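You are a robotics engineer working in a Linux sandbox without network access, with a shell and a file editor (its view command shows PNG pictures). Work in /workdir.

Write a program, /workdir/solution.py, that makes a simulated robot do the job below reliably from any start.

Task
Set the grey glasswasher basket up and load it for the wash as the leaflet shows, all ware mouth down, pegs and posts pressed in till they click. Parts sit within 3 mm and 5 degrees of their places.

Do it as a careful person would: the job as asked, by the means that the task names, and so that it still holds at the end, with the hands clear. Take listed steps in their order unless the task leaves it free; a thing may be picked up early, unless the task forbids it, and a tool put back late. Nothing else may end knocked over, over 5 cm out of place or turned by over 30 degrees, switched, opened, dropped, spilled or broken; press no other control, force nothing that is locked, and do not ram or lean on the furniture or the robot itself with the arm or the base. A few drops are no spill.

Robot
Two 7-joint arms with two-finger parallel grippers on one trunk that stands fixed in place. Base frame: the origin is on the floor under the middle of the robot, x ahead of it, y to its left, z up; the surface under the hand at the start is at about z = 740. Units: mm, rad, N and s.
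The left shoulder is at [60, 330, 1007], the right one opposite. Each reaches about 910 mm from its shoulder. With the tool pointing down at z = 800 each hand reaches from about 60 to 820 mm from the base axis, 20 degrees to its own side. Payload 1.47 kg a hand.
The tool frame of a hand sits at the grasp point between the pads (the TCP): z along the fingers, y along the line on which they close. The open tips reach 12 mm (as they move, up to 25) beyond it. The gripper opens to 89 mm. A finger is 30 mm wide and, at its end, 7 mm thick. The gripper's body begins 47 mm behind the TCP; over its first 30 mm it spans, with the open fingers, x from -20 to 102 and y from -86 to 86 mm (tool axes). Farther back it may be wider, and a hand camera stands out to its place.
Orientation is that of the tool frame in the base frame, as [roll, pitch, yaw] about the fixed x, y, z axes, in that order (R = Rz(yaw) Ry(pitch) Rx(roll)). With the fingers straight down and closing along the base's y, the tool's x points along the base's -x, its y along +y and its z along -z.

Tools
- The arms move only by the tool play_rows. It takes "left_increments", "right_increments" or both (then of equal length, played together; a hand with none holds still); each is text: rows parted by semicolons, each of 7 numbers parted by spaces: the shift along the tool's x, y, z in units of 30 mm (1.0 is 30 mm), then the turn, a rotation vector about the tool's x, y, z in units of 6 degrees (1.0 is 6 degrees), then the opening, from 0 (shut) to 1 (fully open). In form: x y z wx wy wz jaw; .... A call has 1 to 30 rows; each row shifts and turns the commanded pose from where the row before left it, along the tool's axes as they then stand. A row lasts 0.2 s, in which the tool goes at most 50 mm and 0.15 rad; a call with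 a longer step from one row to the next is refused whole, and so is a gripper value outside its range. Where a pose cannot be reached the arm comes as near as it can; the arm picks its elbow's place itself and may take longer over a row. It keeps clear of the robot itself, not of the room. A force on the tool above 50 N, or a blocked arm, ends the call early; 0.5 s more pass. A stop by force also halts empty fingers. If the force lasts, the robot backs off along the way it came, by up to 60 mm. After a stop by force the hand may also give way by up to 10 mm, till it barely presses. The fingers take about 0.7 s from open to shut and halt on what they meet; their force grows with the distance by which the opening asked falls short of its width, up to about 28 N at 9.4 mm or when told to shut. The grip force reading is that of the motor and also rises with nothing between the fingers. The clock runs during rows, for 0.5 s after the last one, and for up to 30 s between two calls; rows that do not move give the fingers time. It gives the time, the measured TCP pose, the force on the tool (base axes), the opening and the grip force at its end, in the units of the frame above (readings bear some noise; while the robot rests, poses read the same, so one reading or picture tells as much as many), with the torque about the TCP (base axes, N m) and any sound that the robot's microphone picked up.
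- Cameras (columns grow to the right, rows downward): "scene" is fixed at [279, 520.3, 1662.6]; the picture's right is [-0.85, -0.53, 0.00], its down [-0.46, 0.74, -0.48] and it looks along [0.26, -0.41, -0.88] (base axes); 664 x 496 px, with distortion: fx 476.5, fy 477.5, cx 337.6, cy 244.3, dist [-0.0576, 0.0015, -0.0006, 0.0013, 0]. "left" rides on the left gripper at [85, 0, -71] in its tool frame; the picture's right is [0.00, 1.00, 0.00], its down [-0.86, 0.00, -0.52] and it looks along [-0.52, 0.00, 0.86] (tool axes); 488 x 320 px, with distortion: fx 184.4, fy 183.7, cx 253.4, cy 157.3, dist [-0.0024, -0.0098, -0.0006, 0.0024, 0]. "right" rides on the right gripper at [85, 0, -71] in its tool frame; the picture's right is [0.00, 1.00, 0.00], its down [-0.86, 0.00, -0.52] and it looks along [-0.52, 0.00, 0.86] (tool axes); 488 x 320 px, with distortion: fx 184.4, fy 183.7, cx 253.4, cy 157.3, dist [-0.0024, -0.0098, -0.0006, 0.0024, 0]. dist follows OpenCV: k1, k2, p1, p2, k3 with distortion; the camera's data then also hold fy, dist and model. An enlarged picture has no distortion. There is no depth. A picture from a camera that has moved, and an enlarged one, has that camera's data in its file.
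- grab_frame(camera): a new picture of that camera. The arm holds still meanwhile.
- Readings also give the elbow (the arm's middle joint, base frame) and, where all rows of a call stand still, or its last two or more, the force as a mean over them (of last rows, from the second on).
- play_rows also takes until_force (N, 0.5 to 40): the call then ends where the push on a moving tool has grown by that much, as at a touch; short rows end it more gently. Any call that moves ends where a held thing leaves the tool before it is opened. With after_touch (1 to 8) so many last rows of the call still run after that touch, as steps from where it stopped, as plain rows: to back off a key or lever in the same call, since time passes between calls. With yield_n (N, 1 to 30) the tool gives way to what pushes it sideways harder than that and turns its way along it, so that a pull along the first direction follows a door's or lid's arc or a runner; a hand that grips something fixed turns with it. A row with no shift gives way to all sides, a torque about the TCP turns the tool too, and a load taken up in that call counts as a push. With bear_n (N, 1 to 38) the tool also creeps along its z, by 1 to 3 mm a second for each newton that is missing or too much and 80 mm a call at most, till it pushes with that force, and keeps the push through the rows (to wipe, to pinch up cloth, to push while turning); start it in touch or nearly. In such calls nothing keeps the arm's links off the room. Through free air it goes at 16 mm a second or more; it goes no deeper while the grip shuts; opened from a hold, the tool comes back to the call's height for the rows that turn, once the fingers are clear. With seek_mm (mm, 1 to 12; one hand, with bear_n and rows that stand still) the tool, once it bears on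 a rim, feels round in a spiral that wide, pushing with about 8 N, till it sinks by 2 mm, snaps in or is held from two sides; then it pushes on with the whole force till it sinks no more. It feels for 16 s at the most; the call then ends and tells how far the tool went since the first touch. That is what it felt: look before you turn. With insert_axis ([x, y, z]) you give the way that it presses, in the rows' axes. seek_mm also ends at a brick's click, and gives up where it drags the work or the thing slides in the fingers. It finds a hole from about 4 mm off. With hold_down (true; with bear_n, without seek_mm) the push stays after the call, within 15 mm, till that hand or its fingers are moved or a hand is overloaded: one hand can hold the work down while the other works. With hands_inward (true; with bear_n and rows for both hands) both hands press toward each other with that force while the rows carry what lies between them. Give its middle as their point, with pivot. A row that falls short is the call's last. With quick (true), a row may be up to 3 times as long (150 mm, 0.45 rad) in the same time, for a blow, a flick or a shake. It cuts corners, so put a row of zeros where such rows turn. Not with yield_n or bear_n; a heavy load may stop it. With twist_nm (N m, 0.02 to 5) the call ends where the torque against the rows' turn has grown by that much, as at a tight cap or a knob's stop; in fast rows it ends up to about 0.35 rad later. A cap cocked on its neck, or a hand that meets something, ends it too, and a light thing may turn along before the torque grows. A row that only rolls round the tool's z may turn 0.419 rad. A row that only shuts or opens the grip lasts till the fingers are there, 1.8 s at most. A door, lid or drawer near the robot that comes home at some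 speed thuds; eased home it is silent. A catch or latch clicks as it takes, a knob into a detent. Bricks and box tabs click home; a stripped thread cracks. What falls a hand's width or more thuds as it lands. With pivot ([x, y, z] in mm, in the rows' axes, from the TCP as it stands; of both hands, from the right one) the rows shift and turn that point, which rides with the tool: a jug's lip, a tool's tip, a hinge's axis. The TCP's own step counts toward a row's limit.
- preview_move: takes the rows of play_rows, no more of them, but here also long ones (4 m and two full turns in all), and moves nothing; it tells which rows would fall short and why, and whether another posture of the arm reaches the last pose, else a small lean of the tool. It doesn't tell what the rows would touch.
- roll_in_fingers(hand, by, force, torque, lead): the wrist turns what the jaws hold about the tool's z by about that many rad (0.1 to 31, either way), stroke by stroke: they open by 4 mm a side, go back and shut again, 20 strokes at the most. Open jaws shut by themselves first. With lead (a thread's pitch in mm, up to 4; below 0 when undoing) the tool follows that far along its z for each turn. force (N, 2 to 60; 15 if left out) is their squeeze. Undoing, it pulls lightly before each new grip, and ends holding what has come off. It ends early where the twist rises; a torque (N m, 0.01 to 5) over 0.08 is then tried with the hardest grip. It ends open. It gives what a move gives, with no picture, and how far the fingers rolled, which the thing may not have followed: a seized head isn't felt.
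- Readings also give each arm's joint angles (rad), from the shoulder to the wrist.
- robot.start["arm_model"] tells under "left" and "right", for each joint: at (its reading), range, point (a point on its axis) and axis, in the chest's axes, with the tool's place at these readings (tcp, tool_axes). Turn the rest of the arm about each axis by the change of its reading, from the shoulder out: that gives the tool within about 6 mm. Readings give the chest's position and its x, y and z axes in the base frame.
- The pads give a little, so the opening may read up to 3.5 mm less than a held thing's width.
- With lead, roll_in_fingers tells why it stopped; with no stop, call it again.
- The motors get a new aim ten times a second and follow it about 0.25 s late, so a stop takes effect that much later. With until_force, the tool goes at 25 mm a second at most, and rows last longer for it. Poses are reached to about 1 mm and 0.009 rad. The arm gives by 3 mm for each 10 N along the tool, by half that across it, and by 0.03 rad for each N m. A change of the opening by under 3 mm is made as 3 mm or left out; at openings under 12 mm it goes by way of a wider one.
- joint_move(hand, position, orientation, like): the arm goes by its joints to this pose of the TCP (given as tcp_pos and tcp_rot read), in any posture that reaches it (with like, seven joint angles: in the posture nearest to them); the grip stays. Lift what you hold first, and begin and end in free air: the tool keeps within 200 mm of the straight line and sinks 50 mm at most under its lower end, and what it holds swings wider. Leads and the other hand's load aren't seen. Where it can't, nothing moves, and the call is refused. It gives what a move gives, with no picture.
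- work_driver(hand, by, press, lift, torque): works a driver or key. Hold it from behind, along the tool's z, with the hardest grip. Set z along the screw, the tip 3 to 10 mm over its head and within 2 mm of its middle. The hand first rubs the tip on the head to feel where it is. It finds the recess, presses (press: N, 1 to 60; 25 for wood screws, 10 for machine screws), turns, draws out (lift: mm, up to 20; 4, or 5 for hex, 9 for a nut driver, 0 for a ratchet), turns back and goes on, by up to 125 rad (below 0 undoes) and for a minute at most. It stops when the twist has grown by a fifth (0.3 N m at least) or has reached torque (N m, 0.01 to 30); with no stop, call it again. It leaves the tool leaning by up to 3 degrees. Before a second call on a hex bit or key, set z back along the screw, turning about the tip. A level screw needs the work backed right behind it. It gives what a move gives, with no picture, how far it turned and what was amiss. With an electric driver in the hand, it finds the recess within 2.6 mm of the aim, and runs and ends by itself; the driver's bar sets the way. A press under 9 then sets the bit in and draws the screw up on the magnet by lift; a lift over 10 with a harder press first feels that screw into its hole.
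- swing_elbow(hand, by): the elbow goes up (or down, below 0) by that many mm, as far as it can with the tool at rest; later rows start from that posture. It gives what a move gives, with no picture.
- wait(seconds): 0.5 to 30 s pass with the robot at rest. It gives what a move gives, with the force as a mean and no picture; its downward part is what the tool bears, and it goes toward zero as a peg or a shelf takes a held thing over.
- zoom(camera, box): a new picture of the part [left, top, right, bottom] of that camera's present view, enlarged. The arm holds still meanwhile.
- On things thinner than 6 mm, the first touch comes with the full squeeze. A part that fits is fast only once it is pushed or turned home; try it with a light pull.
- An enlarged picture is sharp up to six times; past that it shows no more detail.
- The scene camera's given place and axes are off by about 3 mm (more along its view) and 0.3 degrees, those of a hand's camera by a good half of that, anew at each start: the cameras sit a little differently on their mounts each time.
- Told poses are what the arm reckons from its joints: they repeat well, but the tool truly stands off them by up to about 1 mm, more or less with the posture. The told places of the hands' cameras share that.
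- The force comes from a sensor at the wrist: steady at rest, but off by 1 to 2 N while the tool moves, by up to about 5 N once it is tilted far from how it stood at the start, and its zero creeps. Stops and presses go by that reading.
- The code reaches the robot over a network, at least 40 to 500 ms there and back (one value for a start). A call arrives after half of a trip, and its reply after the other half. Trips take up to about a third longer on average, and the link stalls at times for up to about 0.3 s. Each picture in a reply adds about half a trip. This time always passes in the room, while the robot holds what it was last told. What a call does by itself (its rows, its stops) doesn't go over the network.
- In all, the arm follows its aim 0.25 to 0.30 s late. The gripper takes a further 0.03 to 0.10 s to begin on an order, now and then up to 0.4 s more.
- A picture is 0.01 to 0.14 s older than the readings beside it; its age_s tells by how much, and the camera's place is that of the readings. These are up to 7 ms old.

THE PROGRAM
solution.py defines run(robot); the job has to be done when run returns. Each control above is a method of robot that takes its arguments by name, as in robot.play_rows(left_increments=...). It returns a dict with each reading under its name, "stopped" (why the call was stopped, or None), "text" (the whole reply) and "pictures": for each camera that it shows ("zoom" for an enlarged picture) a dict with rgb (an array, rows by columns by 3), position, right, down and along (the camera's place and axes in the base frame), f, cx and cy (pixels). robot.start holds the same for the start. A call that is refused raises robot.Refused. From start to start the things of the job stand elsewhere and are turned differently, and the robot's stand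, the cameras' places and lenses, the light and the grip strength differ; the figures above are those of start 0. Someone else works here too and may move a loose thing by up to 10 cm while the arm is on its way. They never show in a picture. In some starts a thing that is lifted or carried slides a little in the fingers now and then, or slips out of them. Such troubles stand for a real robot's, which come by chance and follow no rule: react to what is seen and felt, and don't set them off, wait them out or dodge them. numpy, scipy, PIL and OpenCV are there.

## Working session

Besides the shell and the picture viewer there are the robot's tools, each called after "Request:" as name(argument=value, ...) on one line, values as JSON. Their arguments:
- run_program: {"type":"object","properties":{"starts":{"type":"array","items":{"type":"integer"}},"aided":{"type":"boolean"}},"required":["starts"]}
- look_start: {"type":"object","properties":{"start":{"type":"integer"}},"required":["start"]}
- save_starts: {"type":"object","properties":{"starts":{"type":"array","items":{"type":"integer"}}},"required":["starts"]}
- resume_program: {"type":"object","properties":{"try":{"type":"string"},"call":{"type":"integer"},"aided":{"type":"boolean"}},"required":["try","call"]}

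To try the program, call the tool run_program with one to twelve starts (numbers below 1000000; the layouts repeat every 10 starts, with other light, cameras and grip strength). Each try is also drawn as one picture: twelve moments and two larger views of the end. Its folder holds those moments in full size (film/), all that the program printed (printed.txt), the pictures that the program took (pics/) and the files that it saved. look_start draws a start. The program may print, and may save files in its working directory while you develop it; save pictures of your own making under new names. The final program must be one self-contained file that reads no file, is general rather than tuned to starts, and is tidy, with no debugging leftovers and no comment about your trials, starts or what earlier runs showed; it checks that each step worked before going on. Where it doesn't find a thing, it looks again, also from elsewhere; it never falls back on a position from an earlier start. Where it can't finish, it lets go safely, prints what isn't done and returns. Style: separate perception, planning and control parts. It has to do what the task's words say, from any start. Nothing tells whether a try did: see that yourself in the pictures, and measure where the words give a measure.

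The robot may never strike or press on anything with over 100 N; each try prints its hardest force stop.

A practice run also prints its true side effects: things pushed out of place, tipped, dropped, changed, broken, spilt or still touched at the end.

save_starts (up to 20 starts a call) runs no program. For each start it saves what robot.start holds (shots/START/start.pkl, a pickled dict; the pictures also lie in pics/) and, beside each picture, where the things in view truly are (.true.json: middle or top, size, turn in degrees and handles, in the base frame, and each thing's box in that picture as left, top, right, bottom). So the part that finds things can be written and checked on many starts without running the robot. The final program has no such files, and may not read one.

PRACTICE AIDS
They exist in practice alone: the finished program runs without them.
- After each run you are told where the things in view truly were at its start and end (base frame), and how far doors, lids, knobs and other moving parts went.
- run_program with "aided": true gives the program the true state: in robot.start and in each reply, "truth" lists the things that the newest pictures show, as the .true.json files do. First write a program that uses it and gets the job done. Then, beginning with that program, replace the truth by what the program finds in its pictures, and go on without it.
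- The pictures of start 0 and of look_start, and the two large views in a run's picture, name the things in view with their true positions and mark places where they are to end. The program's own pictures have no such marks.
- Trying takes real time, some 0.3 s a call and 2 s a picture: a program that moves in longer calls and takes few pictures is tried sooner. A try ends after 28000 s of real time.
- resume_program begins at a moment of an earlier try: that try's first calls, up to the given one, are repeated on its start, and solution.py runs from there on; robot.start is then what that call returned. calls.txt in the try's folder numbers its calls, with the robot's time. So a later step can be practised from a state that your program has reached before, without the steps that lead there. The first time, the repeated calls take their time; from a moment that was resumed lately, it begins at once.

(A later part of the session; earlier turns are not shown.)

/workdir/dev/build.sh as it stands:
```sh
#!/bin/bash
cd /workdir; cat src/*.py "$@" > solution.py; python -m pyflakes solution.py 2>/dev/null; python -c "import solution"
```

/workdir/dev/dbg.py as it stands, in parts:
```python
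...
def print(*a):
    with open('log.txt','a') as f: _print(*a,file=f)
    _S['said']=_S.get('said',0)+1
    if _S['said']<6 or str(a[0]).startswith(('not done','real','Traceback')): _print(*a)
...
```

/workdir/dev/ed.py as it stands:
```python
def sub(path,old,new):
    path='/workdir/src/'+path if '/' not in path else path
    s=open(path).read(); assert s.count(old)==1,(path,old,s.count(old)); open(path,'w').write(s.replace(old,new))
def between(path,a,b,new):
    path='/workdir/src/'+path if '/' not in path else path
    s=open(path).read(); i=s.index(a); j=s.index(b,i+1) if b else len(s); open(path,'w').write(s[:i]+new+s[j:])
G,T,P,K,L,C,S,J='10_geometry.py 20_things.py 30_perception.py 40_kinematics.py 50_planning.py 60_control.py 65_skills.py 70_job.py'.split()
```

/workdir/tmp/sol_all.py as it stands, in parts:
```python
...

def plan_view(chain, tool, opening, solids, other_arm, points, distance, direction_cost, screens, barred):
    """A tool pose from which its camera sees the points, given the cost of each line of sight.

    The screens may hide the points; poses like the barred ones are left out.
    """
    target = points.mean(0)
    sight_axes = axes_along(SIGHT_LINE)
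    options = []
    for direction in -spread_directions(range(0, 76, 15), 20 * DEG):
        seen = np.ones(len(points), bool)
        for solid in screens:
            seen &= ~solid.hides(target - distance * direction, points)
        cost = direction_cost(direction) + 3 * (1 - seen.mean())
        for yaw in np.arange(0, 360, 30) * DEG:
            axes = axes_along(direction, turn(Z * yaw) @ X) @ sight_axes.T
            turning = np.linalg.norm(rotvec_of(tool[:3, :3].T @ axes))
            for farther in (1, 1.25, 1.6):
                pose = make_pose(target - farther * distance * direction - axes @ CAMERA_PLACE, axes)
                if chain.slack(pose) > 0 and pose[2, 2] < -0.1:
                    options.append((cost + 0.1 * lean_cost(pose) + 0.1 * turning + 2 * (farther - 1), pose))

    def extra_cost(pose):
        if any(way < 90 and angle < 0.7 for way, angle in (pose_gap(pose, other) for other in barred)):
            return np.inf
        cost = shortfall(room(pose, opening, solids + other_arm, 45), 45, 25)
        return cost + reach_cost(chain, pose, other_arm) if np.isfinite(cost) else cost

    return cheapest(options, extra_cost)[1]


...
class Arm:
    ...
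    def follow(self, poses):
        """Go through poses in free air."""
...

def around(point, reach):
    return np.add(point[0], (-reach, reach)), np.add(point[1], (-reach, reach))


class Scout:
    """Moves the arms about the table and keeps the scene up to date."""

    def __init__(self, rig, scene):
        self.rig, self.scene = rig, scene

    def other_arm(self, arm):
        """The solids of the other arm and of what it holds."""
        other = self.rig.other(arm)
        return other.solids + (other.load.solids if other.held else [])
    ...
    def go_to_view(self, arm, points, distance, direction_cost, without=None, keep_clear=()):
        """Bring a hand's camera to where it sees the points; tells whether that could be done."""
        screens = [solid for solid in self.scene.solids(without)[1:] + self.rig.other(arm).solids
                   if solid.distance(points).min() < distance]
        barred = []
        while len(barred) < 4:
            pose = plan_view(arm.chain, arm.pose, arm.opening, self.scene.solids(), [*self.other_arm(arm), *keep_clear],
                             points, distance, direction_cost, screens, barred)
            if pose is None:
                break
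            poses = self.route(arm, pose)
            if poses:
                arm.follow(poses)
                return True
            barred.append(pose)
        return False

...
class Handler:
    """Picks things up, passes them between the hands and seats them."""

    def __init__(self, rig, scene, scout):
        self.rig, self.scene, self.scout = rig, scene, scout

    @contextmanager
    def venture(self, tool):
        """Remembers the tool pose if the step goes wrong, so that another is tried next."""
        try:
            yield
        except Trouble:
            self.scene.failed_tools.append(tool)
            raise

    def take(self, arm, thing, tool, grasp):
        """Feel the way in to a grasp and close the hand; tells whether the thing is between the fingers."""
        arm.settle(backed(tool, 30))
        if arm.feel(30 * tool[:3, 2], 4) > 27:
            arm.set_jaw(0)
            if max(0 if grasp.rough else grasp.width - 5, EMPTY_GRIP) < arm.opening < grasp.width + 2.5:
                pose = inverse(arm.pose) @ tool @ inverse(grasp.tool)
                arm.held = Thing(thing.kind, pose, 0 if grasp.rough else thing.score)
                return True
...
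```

View /workdir/tmp/a.png

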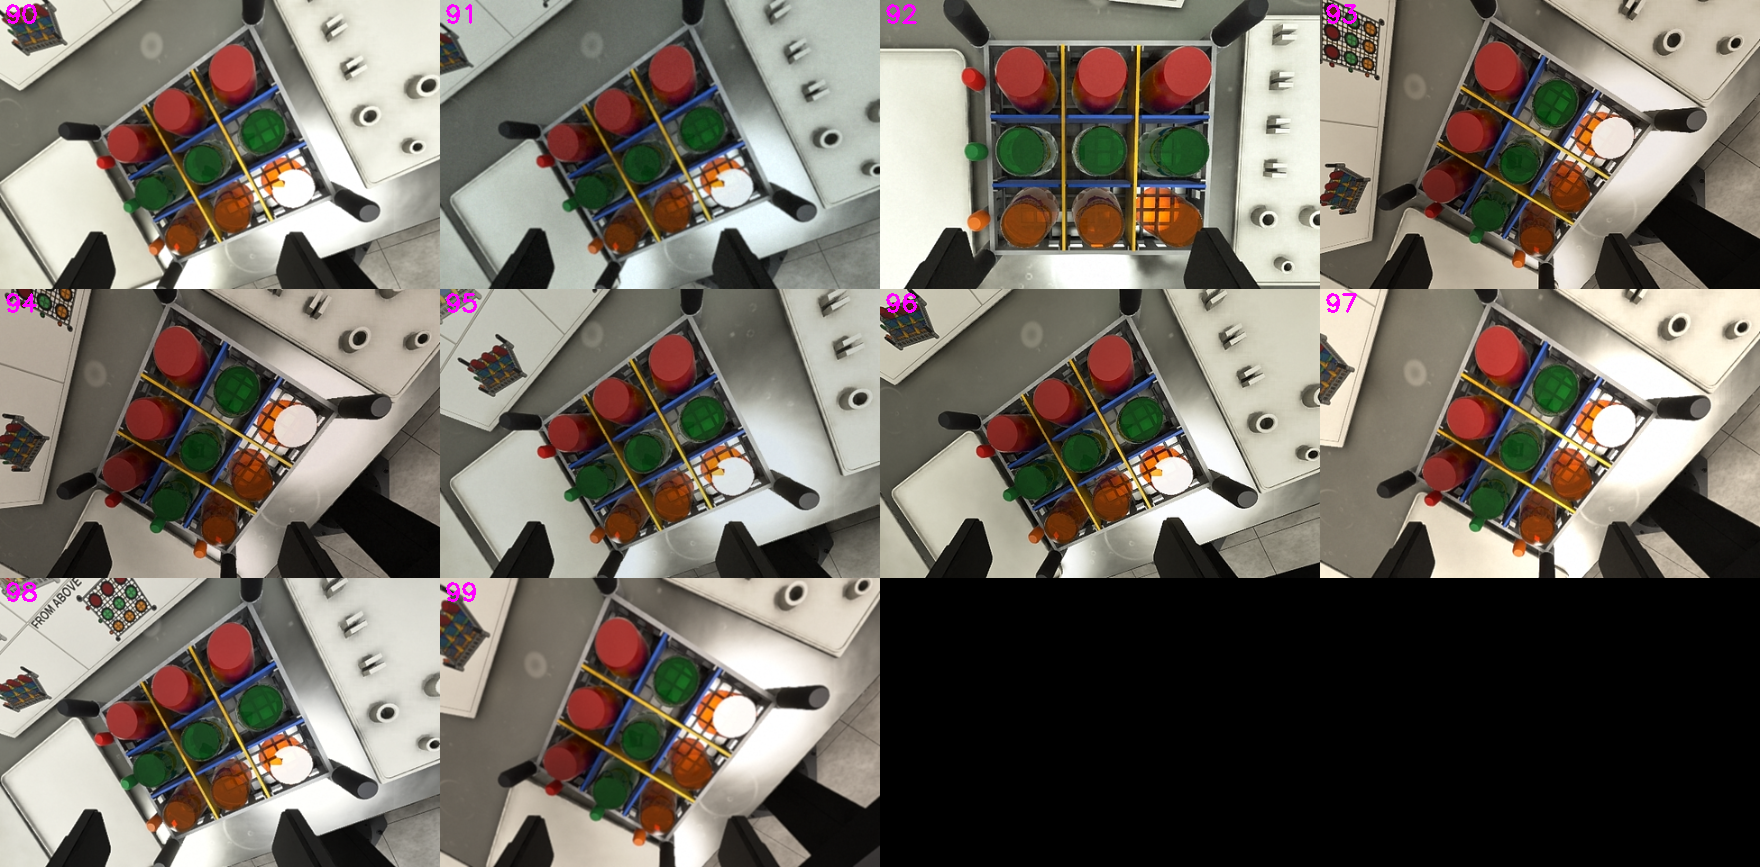

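View /workdir/runs/033_start92/film.png

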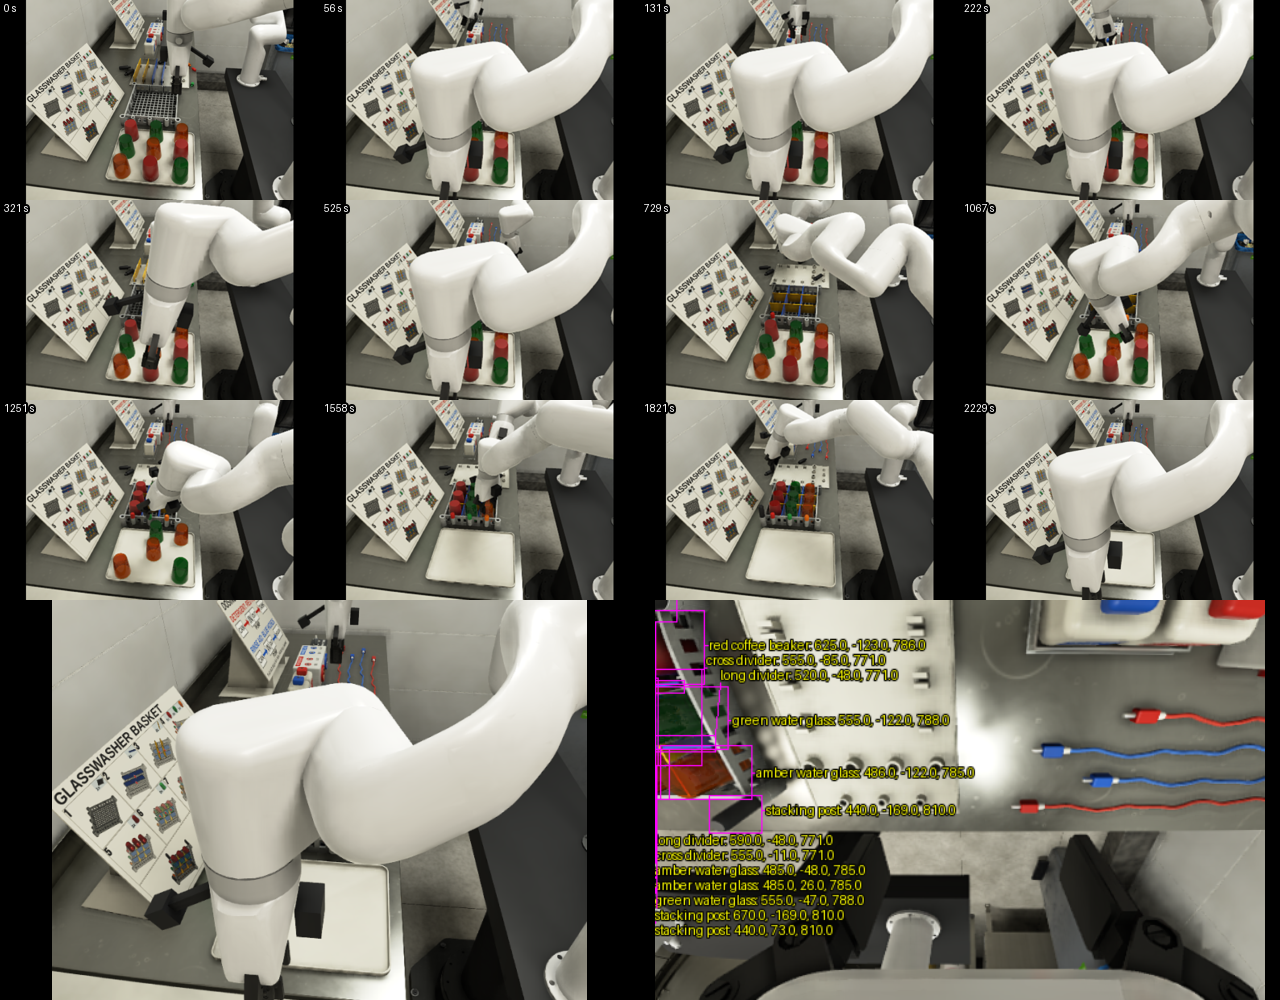

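```bash
cd /workdir; sed -n 105,185p runs/033_start92/calls.txt | awk '{printf "%s:%s:%s  ", $1,$2,substr($4,1,4)} END{print ""}'; cp solution.py final_033.py; cat > solution.py <<'E'
def run(robot):
    print(robot.start["text"][:1500])
E
```

```text
105:231.1:play  106:232.3:play  107:234.2:play  108:241.0:play  109:242.4:play  110:244.0:prev  111:250.6:play  112:252.7:play  113:253.0:prev  114:253.3:prev  115:257.5:play  116:259.2:play  117:262.2:play  118:268.4:play  119:272.8:play  120:274.2:prev  121:280.8:play  122:282.5:play  123:283.8:prev  124:284.0:prev  125:288.4:play  126:290.6:play  127:293.6:play  128:299.7:play  129:304.0:play  130:305.2:prev  131:311.9:play  132:313.5:play  133:314.3:prev  134:321.2:play  135:323.3:play  136:327.7:play  137:332.0:play  138:333.2:prev  139:334.2:prev  140:337.7:play  141:337.8:zoom  142:337.9:zoom  143:340.8:play  144:341.7:play  145:342.5:play  146:343.4:play  147:344.2:play  148:345.1:play  149:345.9:play  150:350.5:play  151:351.6:play  152:353.4:play  153:353.5:zoom  154:353.7:zoom  155:354.2:prev  156:357.6:play  157:359.1:play  158:362.8:play  159:362.9:zoom  160:365.8:play  161:365.9:zoom  162:372.0:play  163:373.8:play  164:373.9:zoom  165:375.5:play  166:376.4:play  167:377.2:play  168:380.9:play  169:381.9:play  170:383.8:play  171:389.1:play  172:389.7:prev  173:393.2:play  174:393.3:zoom  175:393.5:zoom  176:394.6:play  177:395.5:play  178:396.3:play  179:396.4:zoom  180:396.6:zoom  181:398.4:play  182:399.3:play  183:400.1:play  184:401.0:play  185:401.8:play  
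```

Request:
resume_program(try="033_start92", call=112)

```text
start 92: the program ran to its end; ended at 253 s after 0 calls; force stops 0; side effects: gr long1 is still touched; picture: runs/034_start92/film.png
truly, at the start (base frame, mm): 
truly, at the end (base frame, mm): 
time: 252.7
left_tcp_pos: [333.2, -67.8, 878.5]
left_tcp_rot: [-1.899, -1.199, -1.218]
left_force: [0.2, -1.3, 0.2]
left_torque: [0.04, -0.09, 0.22]
left_gripper_width: 88.9
left_gripper_force: 0.0
left_joint angles: [-0.251, -1.906, 1.85, 2.379, 0.754, 0.55, 0.909]
left_elbow: [-191.0, 214.0, 896.9]
left hand out of reach, approached as far as the arm can: row 6 (row 6: the arm would meet the robot's body; short by 10.0 mm and 0.0 rad)
right_tcp_pos: [520.4, -49.3, 860.0]
right_tcp_rot: [3.14, 0.003, 1.562]
right_force: [-0.4, 0.0, -0.3]
right_torque: [-0.01, -0.06, 0.0]
right_gripper_width: 2.9
right_gripper_force: 24.7
right_joint angles: [0.733, 0.354, -0.201, 1.909, 0.086, 0.887, -1.073]
right_elbow: [178.9, -236.9, 1264.1]
left joints allow a turn about the tool's z of: [0.0, -2.269]
chest position: [-0.0, 0.1, 1006.9]
chest axes: [[1.0, 0.0, 0.0], [0.0, 1.0, 0.0], [0.0, 0.0, 1.0]]
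```

```bash
cd /workdir; cp final_033.py solution.py; cd dev; cat > p4.py <<'E'
from ed import *
sub(S,'''    @contextmanager
    def venture(self, tool):
        """Remembers the tool pose if the step goes wrong, so that another is tried next."""
        try:
            yield
        except Trouble:
            self.scene.failed_tools.append(tool)
            raise

''','')
sub(S,'''def around(point, reach):
    return np.add(point[0], (-reach, reach)), np.add(point[1], (-reach, reach))
''','''def around(point, reach):
    return np.add(point[0], (-reach, reach)), np.add(point[1], (-reach, reach))


@contextmanager
def venture(tool, failures):
    """Notes the tool pose among the failures if the step goes wrong, so that another is tried next."""
    try:
        yield
    except Trouble:
        failures.append(tool)
        raise
''')
s=open('/workdir/src/'+S).read()
import re
s=re.sub(r'with self\.venture\((.*)\):',r'with venture(\1, self.scene.failed_tools):',s); open('/workdir/src/'+S,'w').write(s)
sub(S,'''points, distance, direction_cost, screens, barred)''','''points, distance, direction_cost, screens, barred + self.failed_views[arm])''')
sub(S,'''            if poses:
                arm.follow(poses)
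                return True''','''            if poses:
                with venture(pose, self.failed_views[arm]):
                    arm.follow(poses)
                return True''')
sub(S,'''        self.rig, self.scene = rig, scene

''','''        self.rig, self.scene = rig, scene
        self.failed_views = {arm: [] for arm in rig.arms}

''')
E
python p4.py; cd ..; grep -n "venture" src/*.py; dev/build.sh; awk 'length>120{print FILENAME": "FNR}' solution.py; dev/build.sh dev/dbg.py
```

```text
src/65_skills.py:27:def venture(tool, failures):
src/65_skills.py:96:                with venture(pose, self.failed_views[arm]):
src/65_skills.py:328:        with venture(grasp.on(thing), self.scene.failed_tools):
src/65_skills.py:356:        with venture(pose @ grasp.tool, self.scene.failed_tools):
src/65_skills.py:378:        with venture(tool, self.scene.failed_tools):
src/65_skills.py:472:        with venture(tool, self.scene.failed_tools):
```

Request:
run_program(starts=[100,101,102,103,104,105,106,107,108,109,92])

```text
start 100: the program ran to its end; ended at 1814 s after 981 calls; force stops 0; side effects: none; picture: runs/035_start100/film.png
truly, at the start (base frame, mm): 
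truly, at the end (base frame, mm): long divider middle [589.0, 102.0, 771.0], turned -90.0 degrees; cross divider middle [554.0, 65.0, 771.0], turned -180.0 degrees; long divider middle [519.0, 102.0, 771.0], turned -90.0 degrees; cross divider middle [554.0, 139.0, 771.0], turned -180.0 degrees; amber water glass middle [484.0, 101.0, 785.0], turned 83.0 degrees; amber water glass middle [484.0, 175.0, 785.0], turned 53.0 degrees; amber water glass middle [485.0, 27.0, 785.0], turned 65.0 degrees; green water glass middle [554.0, 175.0, 788.0], turned 19.0 degrees; green water glass middle [554.0, 102.0, 788.0], turned 79.0 degrees; green water glass middle [555.0, 28.0, 788.0], turned 67.0 degrees; red coffee beaker middle [624.0, 101.0, 786.0], turned 65.0 degrees; red coffee beaker middle [624.0, 28.0, 786.0], turned 73.0 degrees; red coffee beaker middle [624.0, 176.0, 786.0], turned 36.0 degrees; stacking post middle [668.0, 223.0, 810.0], turned -134.0 degrees; stacking post middle [669.0, -19.0, 810.0], turned -47.0 degrees; stacking post middle [439.0, -20.0, 810.0], turned 156.0 degrees
real 2746 s, sim 1814 s, 0 lines

start 101: the program ran to its end; ended at 2156 s after 1027 calls; force stops 0; side effects: none; picture: runs/035_start101/film.png
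truly, at the start (base frame, mm): 
truly, at the end (base frame, mm): long divider middle [590.0, 1.0, 771.0], turned -90.0 degrees; cross divider middle [556.0, 38.0, 771.0], turned 180.0 degrees; long divider middle [520.0, 1.0, 771.0], turned -90.0 degrees; cross divider middle [555.0, -37.0, 771.0], turned 180.0 degrees; amber water glass middle [486.0, 75.0, 785.0], turned -26.0 degrees; amber water glass middle [485.0, 1.0, 785.0], turned 99.0 degrees; amber water glass middle [486.0, -73.0, 785.0], turned 75.0 degrees; green water glass middle [555.0, 74.0, 788.0], turned 39.0 degrees; green water glass middle [556.0, 1.0, 788.0], turned 77.0 degrees; green water glass middle [556.0, -73.0, 788.0], turned 68.0 degrees; red coffee beaker middle [625.0, -74.0, 786.0], turned 77.0 degrees; red coffee beaker middle [626.0, 0.0, 786.0], turned 69.0 degrees; red coffee beaker middle [625.0, 73.0, 786.0], turned 59.0 degrees; stacking post middle [671.0, 121.0, 810.0], turned -95.0 degrees; stacking post middle [440.0, -120.0, 810.0], turned 4.0 degrees; stacking post middle [441.0, 122.0, 810.0], turned -154.0 degrees
making room: the post has slipped from the fingers
left amber glass: the amber glass has slipped from the fingers
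far right post: the post has slipped from the fingers
real 3270 s, sim 2156 s, 3 lines

start 102: the program ran to its end; ended at 2010 s after 1039 calls; force stops 0; side effects: none; picture: runs/035_start102/film.png
truly, at the start (base frame, mm): 
truly, at the end (base frame, mm): long divider middle [590.0, -50.0, 771.0], turned 90.0 degrees; cross divider middle [554.0, -13.0, 771.0], turned 1.0 degrees; long divider middle [520.0, -50.0, 771.0], turned -89.0 degrees; cross divider middle [555.0, -87.0, 771.0], turned 1.0 degrees; amber water glass middle [484.0, -51.0, 785.0], turned 98.0 degrees; amber water glass middle [484.0, 23.0, 785.0], turned 47.0 degrees; amber water glass middle [485.0, -125.0, 785.0], turned 91.0 degrees; green water glass middle [554.0, 24.0, 788.0], turned 45.0 degrees; green water glass middle [554.0, -51.0, 788.0], turned 83.0 degrees; green water glass middle [555.0, -124.0, 788.0], turned 78.0 degrees; red coffee beaker middle [623.0, 25.0, 786.0], turned 62.0 degrees; red coffee beaker middle [624.0, -49.0, 786.0], turned 60.0 degrees; red coffee beaker middle [625.0, -123.0, 786.0], turned 73.0 degrees; stacking post middle [670.0, -170.0, 810.0], turned -39.0 degrees; stacking post middle [440.0, -172.0, 810.0], turned -121.0 degrees; stacking post middle [438.0, 70.0, 810.0], turned 132.0 degrees
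near long divider: the left hand did not get there
orange peg: the orange peg has slipped from the fingers
orange peg: the orange peg is no longer where it was
real 3004 s, sim 2010 s, 3 lines

start 103: the program ran to its end; ended at 2025 s after 1065 calls; force stops 0; side effects: none; picture: runs/035_start103/film.png
truly, at the start (base frame, mm): long divider middle [585.0, -283.0, 771.0], turned -90.0 degrees; cross divider middle [685.0, -283.0, 771.0], turned -90.0 degrees; long divider middle [635.0, -283.0, 771.0], turned -90.0 degrees; cross divider middle [735.0, -283.0, 771.0], turned -90.0 degrees; amber water glass middle [576.0, 284.0, 781.0], turned 92.0 degrees; amber water glass middle [482.0, 200.0, 781.0], turned 92.0 degrees; amber water glass middle [671.0, 367.0, 781.0], turned 92.0 degrees; green water glass middle [476.0, 360.0, 784.0], turned 92.0 degrees; green water glass middle [579.0, 204.0, 784.0], turned 92.0 degrees; green water glass middle [674.0, 287.0, 784.0], turned 92.0 degrees; red coffee beaker middle [479.0, 280.0, 782.0], turned 92.0 degrees; red coffee beaker middle [574.0, 364.0, 782.0], turned 92.0 degrees; red coffee beaker middle [677.0, 208.0, 782.0], turned 92.0 degrees; stacking post middle [496.0, -179.0, 759.0], turned -25.0 degrees; stacking post middle [497.0, -462.0, 751.0], turned -54.0 degrees; stacking post middle [434.0, -151.0, 751.0], turned -136.0 degrees
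truly, at the end (base frame, mm): long divider middle [640.0, 1.0, 771.0], turned -90.0 degrees; cross divider middle [605.0, 38.0, 771.0], turned 180.0 degrees; long divider middle [570.0, 1.0, 771.0], turned -90.0 degrees; cross divider middle [605.0, -36.0, 771.0], turned 180.0 degrees; amber water glass middle [534.0, 74.0, 785.0], turned 46.0 degrees; amber water glass middle [535.0, 1.0, 785.0], turned 92.0 degrees; amber water glass middle [535.0, -73.0, 785.0], turned 98.0 degrees; green water glass middle [606.0, 74.0, 788.0], turned 42.0 degrees; green water glass middle [605.0, -73.0, 788.0], turned 91.0 degrees; green water glass middle [605.0, 1.0, 788.0], turned 74.0 degrees; red coffee beaker middle [675.0, -74.0, 786.0], turned 60.0 degrees; red coffee beaker middle [675.0, 74.0, 786.0], turned 41.0 degrees; red coffee beaker middle [675.0, 1.0, 786.0], turned -11.0 degrees; stacking post middle [490.0, -120.0, 810.0], turned 157.0 degrees; stacking post middle [720.0, -121.0, 810.0], turned -14.0 degrees; stacking post middle [490.0, 122.0, 810.0], turned 148.0 degrees
green peg: the green peg is no longer where it was
far right post: it did not go in
real 3088 s, sim 2025 s, 2 lines

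start 104: the program ran to its end; ended at 2183 s after 1000 calls; force stops 0; side effects: none; picture: runs/035_start104/film.png
truly, at the start (base frame, mm): long divider middle [579.0, -272.0, 771.0], turned -88.0 degrees; cross divider middle [679.0, -269.0, 771.0], turned -88.0 degrees; long divider middle [629.0, -271.0, 771.0], turned -88.0 degrees; cross divider middle [729.0, -267.0, 771.0], turned -88.0 degrees; amber water glass middle [579.0, 277.0, 781.0], turned 87.0 degrees; amber water glass middle [476.0, 202.0, 781.0], turned 87.0 degrees; amber water glass middle [681.0, 351.0, 781.0], turned 87.0 degrees; green water glass middle [486.0, 362.0, 784.0], turned 87.0 degrees; green water glass middle [574.0, 197.0, 784.0], turned 87.0 degrees; green water glass middle [677.0, 271.0, 784.0], turned 87.0 degrees; red coffee beaker middle [481.0, 282.0, 782.0], turned 87.0 degrees; red coffee beaker middle [583.0, 357.0, 782.0], turned 87.0 degrees; red coffee beaker middle [672.0, 191.0, 782.0], turned 87.0 degrees; stacking post middle [779.0, -9.0, 751.0], turned 119.0 degrees; stacking post middle [549.0, -279.0, 759.0], turned 1.0 degrees; stacking post middle [443.0, -342.0, 759.0], turned -128.0 degrees
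truly, at the end (base frame, mm): long divider middle [642.0, -1.0, 771.0], turned -90.0 degrees; cross divider middle [607.0, 36.0, 771.0], turned -180.0 degrees; long divider middle [572.0, 0.0, 771.0], turned -90.0 degrees; cross divider middle [607.0, -38.0, 771.0], turned 0.0 degrees; amber water glass middle [537.0, 0.0, 785.0], turned 85.0 degrees; amber water glass middle [536.0, 73.0, 785.0], turned 58.0 degrees; amber water glass middle [536.0, -74.0, 785.0], turned 76.0 degrees; green water glass middle [606.0, 74.0, 788.0], turned 127.0 degrees; green water glass middle [607.0, -74.0, 788.0], turned 79.0 degrees; green water glass middle [607.0, 0.0, 788.0], turned 79.0 degrees; red coffee beaker middle [677.0, 74.0, 786.0], turned 46.0 degrees; red coffee beaker middle [677.0, -1.0, 786.0], turned 140.0 degrees; red coffee beaker middle [677.0, -75.0, 786.0], turned 26.0 degrees; stacking post middle [722.0, 120.0, 810.0], turned -103.0 degrees; stacking post middle [492.0, 121.0, 810.0], turned -179.0 degrees; stacking post middle [491.0, -121.0, 810.0], turned -160.0 degrees
right cross divider: it did not go in
left green glass: the green glass has slipped from the fingers
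real 3069 s, sim 2183 s, 2 lines

start 105: the program ran to its end; ended at 1748 s after 927 calls; force stops 0; side effects: none; picture: runs/035_start105/film.png
truly, at the start (base frame, mm): 
truly, at the end (base frame, mm): long divider middle [689.0, 151.0, 771.0], turned -90.0 degrees; cross divider middle [655.0, 188.0, 771.0], turned -180.0 degrees; long divider middle [620.0, 150.0, 771.0], turned -90.0 degrees; cross divider middle [654.0, 114.0, 771.0], turned -180.0 degrees; amber water glass middle [584.0, 225.0, 785.0], turned 52.0 degrees; amber water glass middle [584.0, 150.0, 785.0], turned 85.0 degrees; amber water glass middle [584.0, 76.0, 785.0], turned 119.0 degrees; green water glass middle [654.0, 77.0, 788.0], turned 62.0 degrees; green water glass middle [654.0, 224.0, 788.0], turned 46.0 degrees; green water glass middle [655.0, 150.0, 788.0], turned 79.0 degrees; red coffee beaker middle [725.0, 77.0, 786.0], turned 150.0 degrees; red coffee beaker middle [724.0, 151.0, 786.0], turned 0.0 degrees; red coffee beaker middle [724.0, 224.0, 786.0], turned 53.0 degrees; stacking post middle [770.0, 30.0, 810.0], turned -25.0 degrees; stacking post middle [769.0, 272.0, 810.0], turned 25.0 degrees; stacking post middle [540.0, 29.0, 810.0], turned 69.0 degrees
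real 2655 s, sim 1748 s, 0 lines

start 106: the program ran to its end; ended at 2219 s after 989 calls; force stops 0; side effects: none; picture: runs/035_start106/film.png
truly, at the start (base frame, mm): 
truly, at the end (base frame, mm): long divider middle [540.0, 51.0, 771.0], turned -90.0 degrees; cross divider middle [504.0, 87.0, 771.0], turned -180.0 degrees; long divider middle [470.0, 50.0, 771.0], turned -90.0 degrees; cross divider middle [505.0, 14.0, 771.0], turned -180.0 degrees; amber water glass middle [434.0, 125.0, 785.0], turned 42.0 degrees; amber water glass middle [435.0, 50.0, 785.0], turned 61.0 degrees; amber water glass middle [435.0, -23.0, 785.0], turned 97.0 degrees; green water glass middle [504.0, 125.0, 788.0], turned 51.0 degrees; green water glass middle [505.0, 51.0, 788.0], turned 75.0 degrees; green water glass middle [505.0, -23.0, 788.0], turned 77.0 degrees; red coffee beaker middle [575.0, 51.0, 786.0], turned 156.0 degrees; red coffee beaker middle [574.0, 126.0, 786.0], turned 45.0 degrees; red coffee beaker middle [575.0, -22.0, 786.0], turned 83.0 degrees; stacking post middle [391.0, -71.0, 810.0], turned -150.0 degrees; stacking post middle [389.0, 171.0, 810.0], turned -151.0 degrees; stacking post middle [621.0, -70.0, 810.0], turned -136.0 degrees
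real 3187 s, sim 2219 s, 0 lines

start 107: the program ran to its end; ended at 2693 s after 1113 calls; force stops 0; side effects: none; picture: runs/035_start107/film.png
truly, at the start (base frame, mm): 
truly, at the end (base frame, mm): long divider middle [569.0, 2.0, 771.0], turned -89.0 degrees; cross divider middle [604.0, 40.0, 771.0], turned -180.0 degrees; long divider middle [639.0, 2.0, 771.0], turned -90.0 degrees; cross divider middle [605.0, -35.0, 771.0], turned -180.0 degrees; amber water glass middle [533.0, 1.0, 785.0], turned 91.0 degrees; amber water glass middle [533.0, 76.0, 785.0], turned 52.0 degrees; amber water glass middle [534.0, -72.0, 785.0], turned 90.0 degrees; green water glass middle [603.0, 77.0, 788.0], turned 58.0 degrees; green water glass middle [605.0, 3.0, 788.0], turned 100.0 degrees; green water glass middle [604.0, -71.0, 788.0], turned 75.0 degrees; red coffee beaker middle [674.0, 2.0, 786.0], turned 169.0 degrees; red coffee beaker middle [673.0, 77.0, 786.0], turned 54.0 degrees; red coffee beaker middle [675.0, -70.0, 786.0], turned 85.0 degrees; stacking post middle [488.0, 122.0, 810.0], turned 157.0 degrees; stacking post middle [718.0, 124.0, 810.0], turned -52.0 degrees; stacking post middle [490.0, -120.0, 810.0], turned 147.0 degrees
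orange peg: the orange peg has slipped from the fingers
far right post: the post has slipped from the fingers
real 3577 s, sim 2693 s, 2 lines

start 108: the program ran to its end; ended at 1812 s after 996 calls; force stops 0; side effects: none; picture: runs/035_start108/film.png
truly, at the start (base frame, mm): 
truly, at the end (base frame, mm): long divider middle [640.0, 150.0, 771.0], turned -90.0 degrees; cross divider middle [605.0, 187.0, 771.0], turned -180.0 degrees; long divider middle [570.0, 150.0, 771.0], turned -90.0 degrees; cross divider middle [605.0, 113.0, 771.0], turned -180.0 degrees; amber water glass middle [534.0, 151.0, 785.0], turned 70.0 degrees; amber water glass middle [536.0, 77.0, 785.0], turned 77.0 degrees; amber water glass middle [534.0, 224.0, 785.0], turned 33.0 degrees; green water glass middle [605.0, 78.0, 788.0], turned 62.0 degrees; green water glass middle [604.0, 224.0, 788.0], turned 36.0 degrees; green water glass middle [605.0, 151.0, 788.0], turned 60.0 degrees; red coffee beaker middle [675.0, 77.0, 786.0], turned 75.0 degrees; red coffee beaker middle [674.0, 151.0, 786.0], turned 76.0 degrees; red coffee beaker middle [674.0, 225.0, 786.0], turned 129.0 degrees; stacking post middle [720.0, 272.0, 810.0], turned -164.0 degrees; stacking post middle [490.0, 271.0, 810.0], turned -174.0 degrees; stacking post middle [490.0, 29.0, 810.0], turned -174.0 degrees
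middle green glass: the green glass is no longer where it was
real 2863 s, sim 1812 s, 1 lines

start 109: the program ran to its end; ended at 1926 s after 970 calls; force stops 0; side effects: none; picture: runs/035_start109/film.png
truly, at the start (base frame, mm): 
truly, at the end (base frame, mm): long divider middle [590.0, 1.0, 771.0], turned 90.0 degrees; cross divider middle [555.0, 38.0, 771.0], turned 0.0 degrees; long divider middle [520.0, 1.0, 771.0], turned 90.0 degrees; cross divider middle [556.0, -36.0, 771.0], turned 0.0 degrees; amber water glass middle [485.0, 0.0, 785.0], turned 99.0 degrees; amber water glass middle [485.0, 75.0, 785.0], turned 52.0 degrees; amber water glass middle [485.0, -75.0, 785.0], turned 84.0 degrees; green water glass middle [555.0, 75.0, 788.0], turned 39.0 degrees; green water glass middle [556.0, 1.0, 788.0], turned 82.0 degrees; green water glass middle [554.0, -73.0, 788.0], turned 77.0 degrees; red coffee beaker middle [625.0, -73.0, 786.0], turned 77.0 degrees; red coffee beaker middle [624.0, 1.0, 786.0], turned 74.0 degrees; red coffee beaker middle [625.0, 75.0, 786.0], turned 58.0 degrees; stacking post middle [440.0, -121.0, 810.0], turned -103.0 degrees; stacking post middle [670.0, -120.0, 810.0], turned -10.0 degrees; stacking post middle [439.0, 121.0, 810.0], turned 107.0 degrees
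red peg: the red peg is no longer where it was
real 2914 s, sim 1926 s, 1 lines

start 92: the program ran to its end; ended at 1980 s after 1024 calls; force stops 0; side effects: none; picture: runs/035_start92/film.png
truly, at the start (base frame, mm): 
truly, at the end (base frame, mm): long divider middle [590.0, -48.0, 771.0], turned 90.0 degrees; cross divider middle [554.0, -11.0, 771.0], turned 0.0 degrees; long divider middle [520.0, -49.0, 771.0], turned -90.0 degrees; cross divider middle [555.0, -85.0, 771.0], turned 0.0 degrees; amber water glass middle [484.0, -49.0, 785.0], turned 47.0 degrees; amber water glass middle [484.0, 26.0, 785.0], turned 54.0 degrees; amber water glass middle [485.0, -122.0, 785.0], turned 145.0 degrees; green water glass middle [555.0, 26.0, 788.0], turned 51.0 degrees; green water glass middle [555.0, -48.0, 788.0], turned 71.0 degrees; green water glass middle [555.0, -121.0, 788.0], turned 85.0 degrees; red coffee beaker middle [625.0, -48.0, 786.0], turned 88.0 degrees; red coffee beaker middle [624.0, 26.0, 786.0], turned 50.0 degrees; red coffee beaker middle [624.0, -123.0, 786.0], turned 80.0 degrees; stacking post middle [439.0, 72.0, 810.0], turned -119.0 degrees; stacking post middle [440.0, -170.0, 810.0], turned -169.0 degrees; stacking post middle [670.0, -169.0, 810.0], turned 48.0 degrees
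near long divider: the left hand did not get there
near left post: the post has slipped from the fingers
real 2989 s, sim 1980 s, 2 lines
```

```bash
cd /workdir; dev/build.sh; [ -d src_035 ] || cp -r src src_035; for d in runs/035_start*; do echo "$d mends $(grep -c '> mend' $d/log.txt) $(grep ' measure ' $d/log.txt | tail -1 | grep -o 'clicks [0-9]*')"; done; f=runs/035_start102/log.txt; n=$(grep -n "did not get there" $f | cut -d: -f1); sed -n "$((n-4)),$((n+6))p" $f | cut -c1-240; f=runs/035_start103/log.txt; n=$(grep -n "did not go in" $f | cut -d: -f1); sed -n "$((n-20)),$((n+1))p" $f | grep -v "register\|~ play\| \. F" | cut -c1-180
```

```text
runs/035_start100 mends 1 clicks 7
runs/035_start101 mends 0 clicks 7
runs/035_start102 mends 0 clicks 7
runs/035_start103 mends 0 clicks 7
runs/035_start104 mends 0 clicks 7
runs/035_start105 mends 0 clicks 7
runs/035_start106 mends 0 clicks 7
runs/035_start107 mends 0 clicks 7
runs/035_start108 mends 0 clicks 7
runs/035_start109 mends 1 clicks 7
runs/035_start92 mends 0 clicks 7
[  197 #102]   feel  right [ 0.  0. 24.] 4 -> 24.20 of 24.0 f20 F=[ 0.1  0.1 -0.1] q=[ 0.33  0.39 -0.36  2.    0.19  0.78  1.43] (3s)
[  197 #102]  plan_place r82 near long divider -> [0.14 <T [518.5 -50.1 798. ] z[-0.  0. -1.] x[-0.  1.  0.]>]  
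[  197 #102]  > seat right near long divider <T [518.5 -50.1 798. ] z[-0.  0. -1.] x[-0.  1.  0.]>
[  215 #107]     ~ play_rows left hand out of reach, approached as far as the arm can: row 5 (row 5: the arm would meet the robot's body; short by 10.0 mm and 0.0 rad)
near long divider: the left hand did not get there
[  215 #108]    ~ preview_move left hand would fall short: row 4, 5, 6, 7, 8, 14, 15, 16, 17, 18, 19, 20, 21, 22, 23, 24, 25, 26 (row 4: the arm would meet the robot's body; short by 17.0 mm and 0.0 rad; another posture of the arm reaches t
[  215 #108]  route r83 left <T [321.6 -68.8 878.4] z[ 0.99  0.04 -0.11] x[ 0.12 -0.33  0.93]> <T [520. 470. 980.] z[ 0. -0. -1.] x[1. 0. 0.]> NONE (1s)
[  222 #111]    ~ play_rows left hand out of reach, approached as far as the arm can: row 4 (row 4: the arm would meet the robot's body; short by 17.0 mm and 0.0 rad)
[  224 #112]  feel  left [-17.83  35.81  40.  ] 8 5 -> 55.88 of 56.6 f8 F=[-1.  -0.5  0.2] q=[-0.11 -1.76  1.65  2.57  0.58  0.55  0.81] (4s)
[  230 #113]  plan_place r84 near long divider -> [0.28 <T [519.1 -49.3 798. ] z[ 0. -0. -1.] x[ 0. -1.  0.]>]  
[  230 #113]  > seat right near long divider <T [519.1 -49.3 798. ] z[ 0. -0. -1.] x[ 0. -1.  0.]>
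[ 1699 #880]   take  left -> True w=21.9 F=[ 0.9 -0.8  0.2] (9s)
[ 1702 #884]   find_in_hand r461 [v247 v248] -> <post [ 624.1 -216.7  888.8] ax[-0.    0.75  0.66] yaw6.9 s0.93>  
[ 1706 #886]  plan_place r462 far right post -> [0.40 <T [ 710.  -110.4  839.8] z[ 0.31 -0.25 -0.92] x[ 0.7  -0.59  0.4 ]>]  
[ 1706 #886]  > seat left far right post <T [ 710.  -110.4  839.8] z[ 0.31 -0.25 -0.92] x[ 0.7  -0.59  0.4 ]>
[ 1716 #892]   find_in_hand r465 [v249 v250] -> <post [ 719.1 -119.4  867. ] ax[-0.01  0.    1.  ] yaw59.7 s0.84>  
[ 1720 #897]   find_in_hand r468 [v251 v252] -> <post [ 719.7 -118.4  810.8] ax[-0.01  0.01  1.  ] yaw59.8 s0.86>  
[ 1723 #902]   find_in_hand r471 [v253 v254] -> <post [ 718.8 -118.6  814.6] ax[ 0.03 -0.02  1.  ] yaw59.3 s0.69>  
[ 1726 #907]   find_in_hand r474 [v255 v256] -> <post [ 719.1 -117.9  811. ] ax[0. 0. 1.] yaw59.2 s0.62>  (3s)
[ 1734 #911]   feel  left [ -0.    -0.   -24.86] 5 -> 3.90 of 24.9 f5 F=[ 0.  -0.1  0.8] q=[ 0.79  1.02 -0.36  1.02  0.48  0.74 -0.35] (10s)
[ 1735 #912]   feel  left 4 -> 5.80 of 6.1 f25 F=[ 0.2 -0.2 -0.4] q=[ 0.79  1.01 -0.37  1.02  0.48  0.75 -0.35] (2s)
far right post: it did not go in
[ 1739 #914]  > check_basket
```

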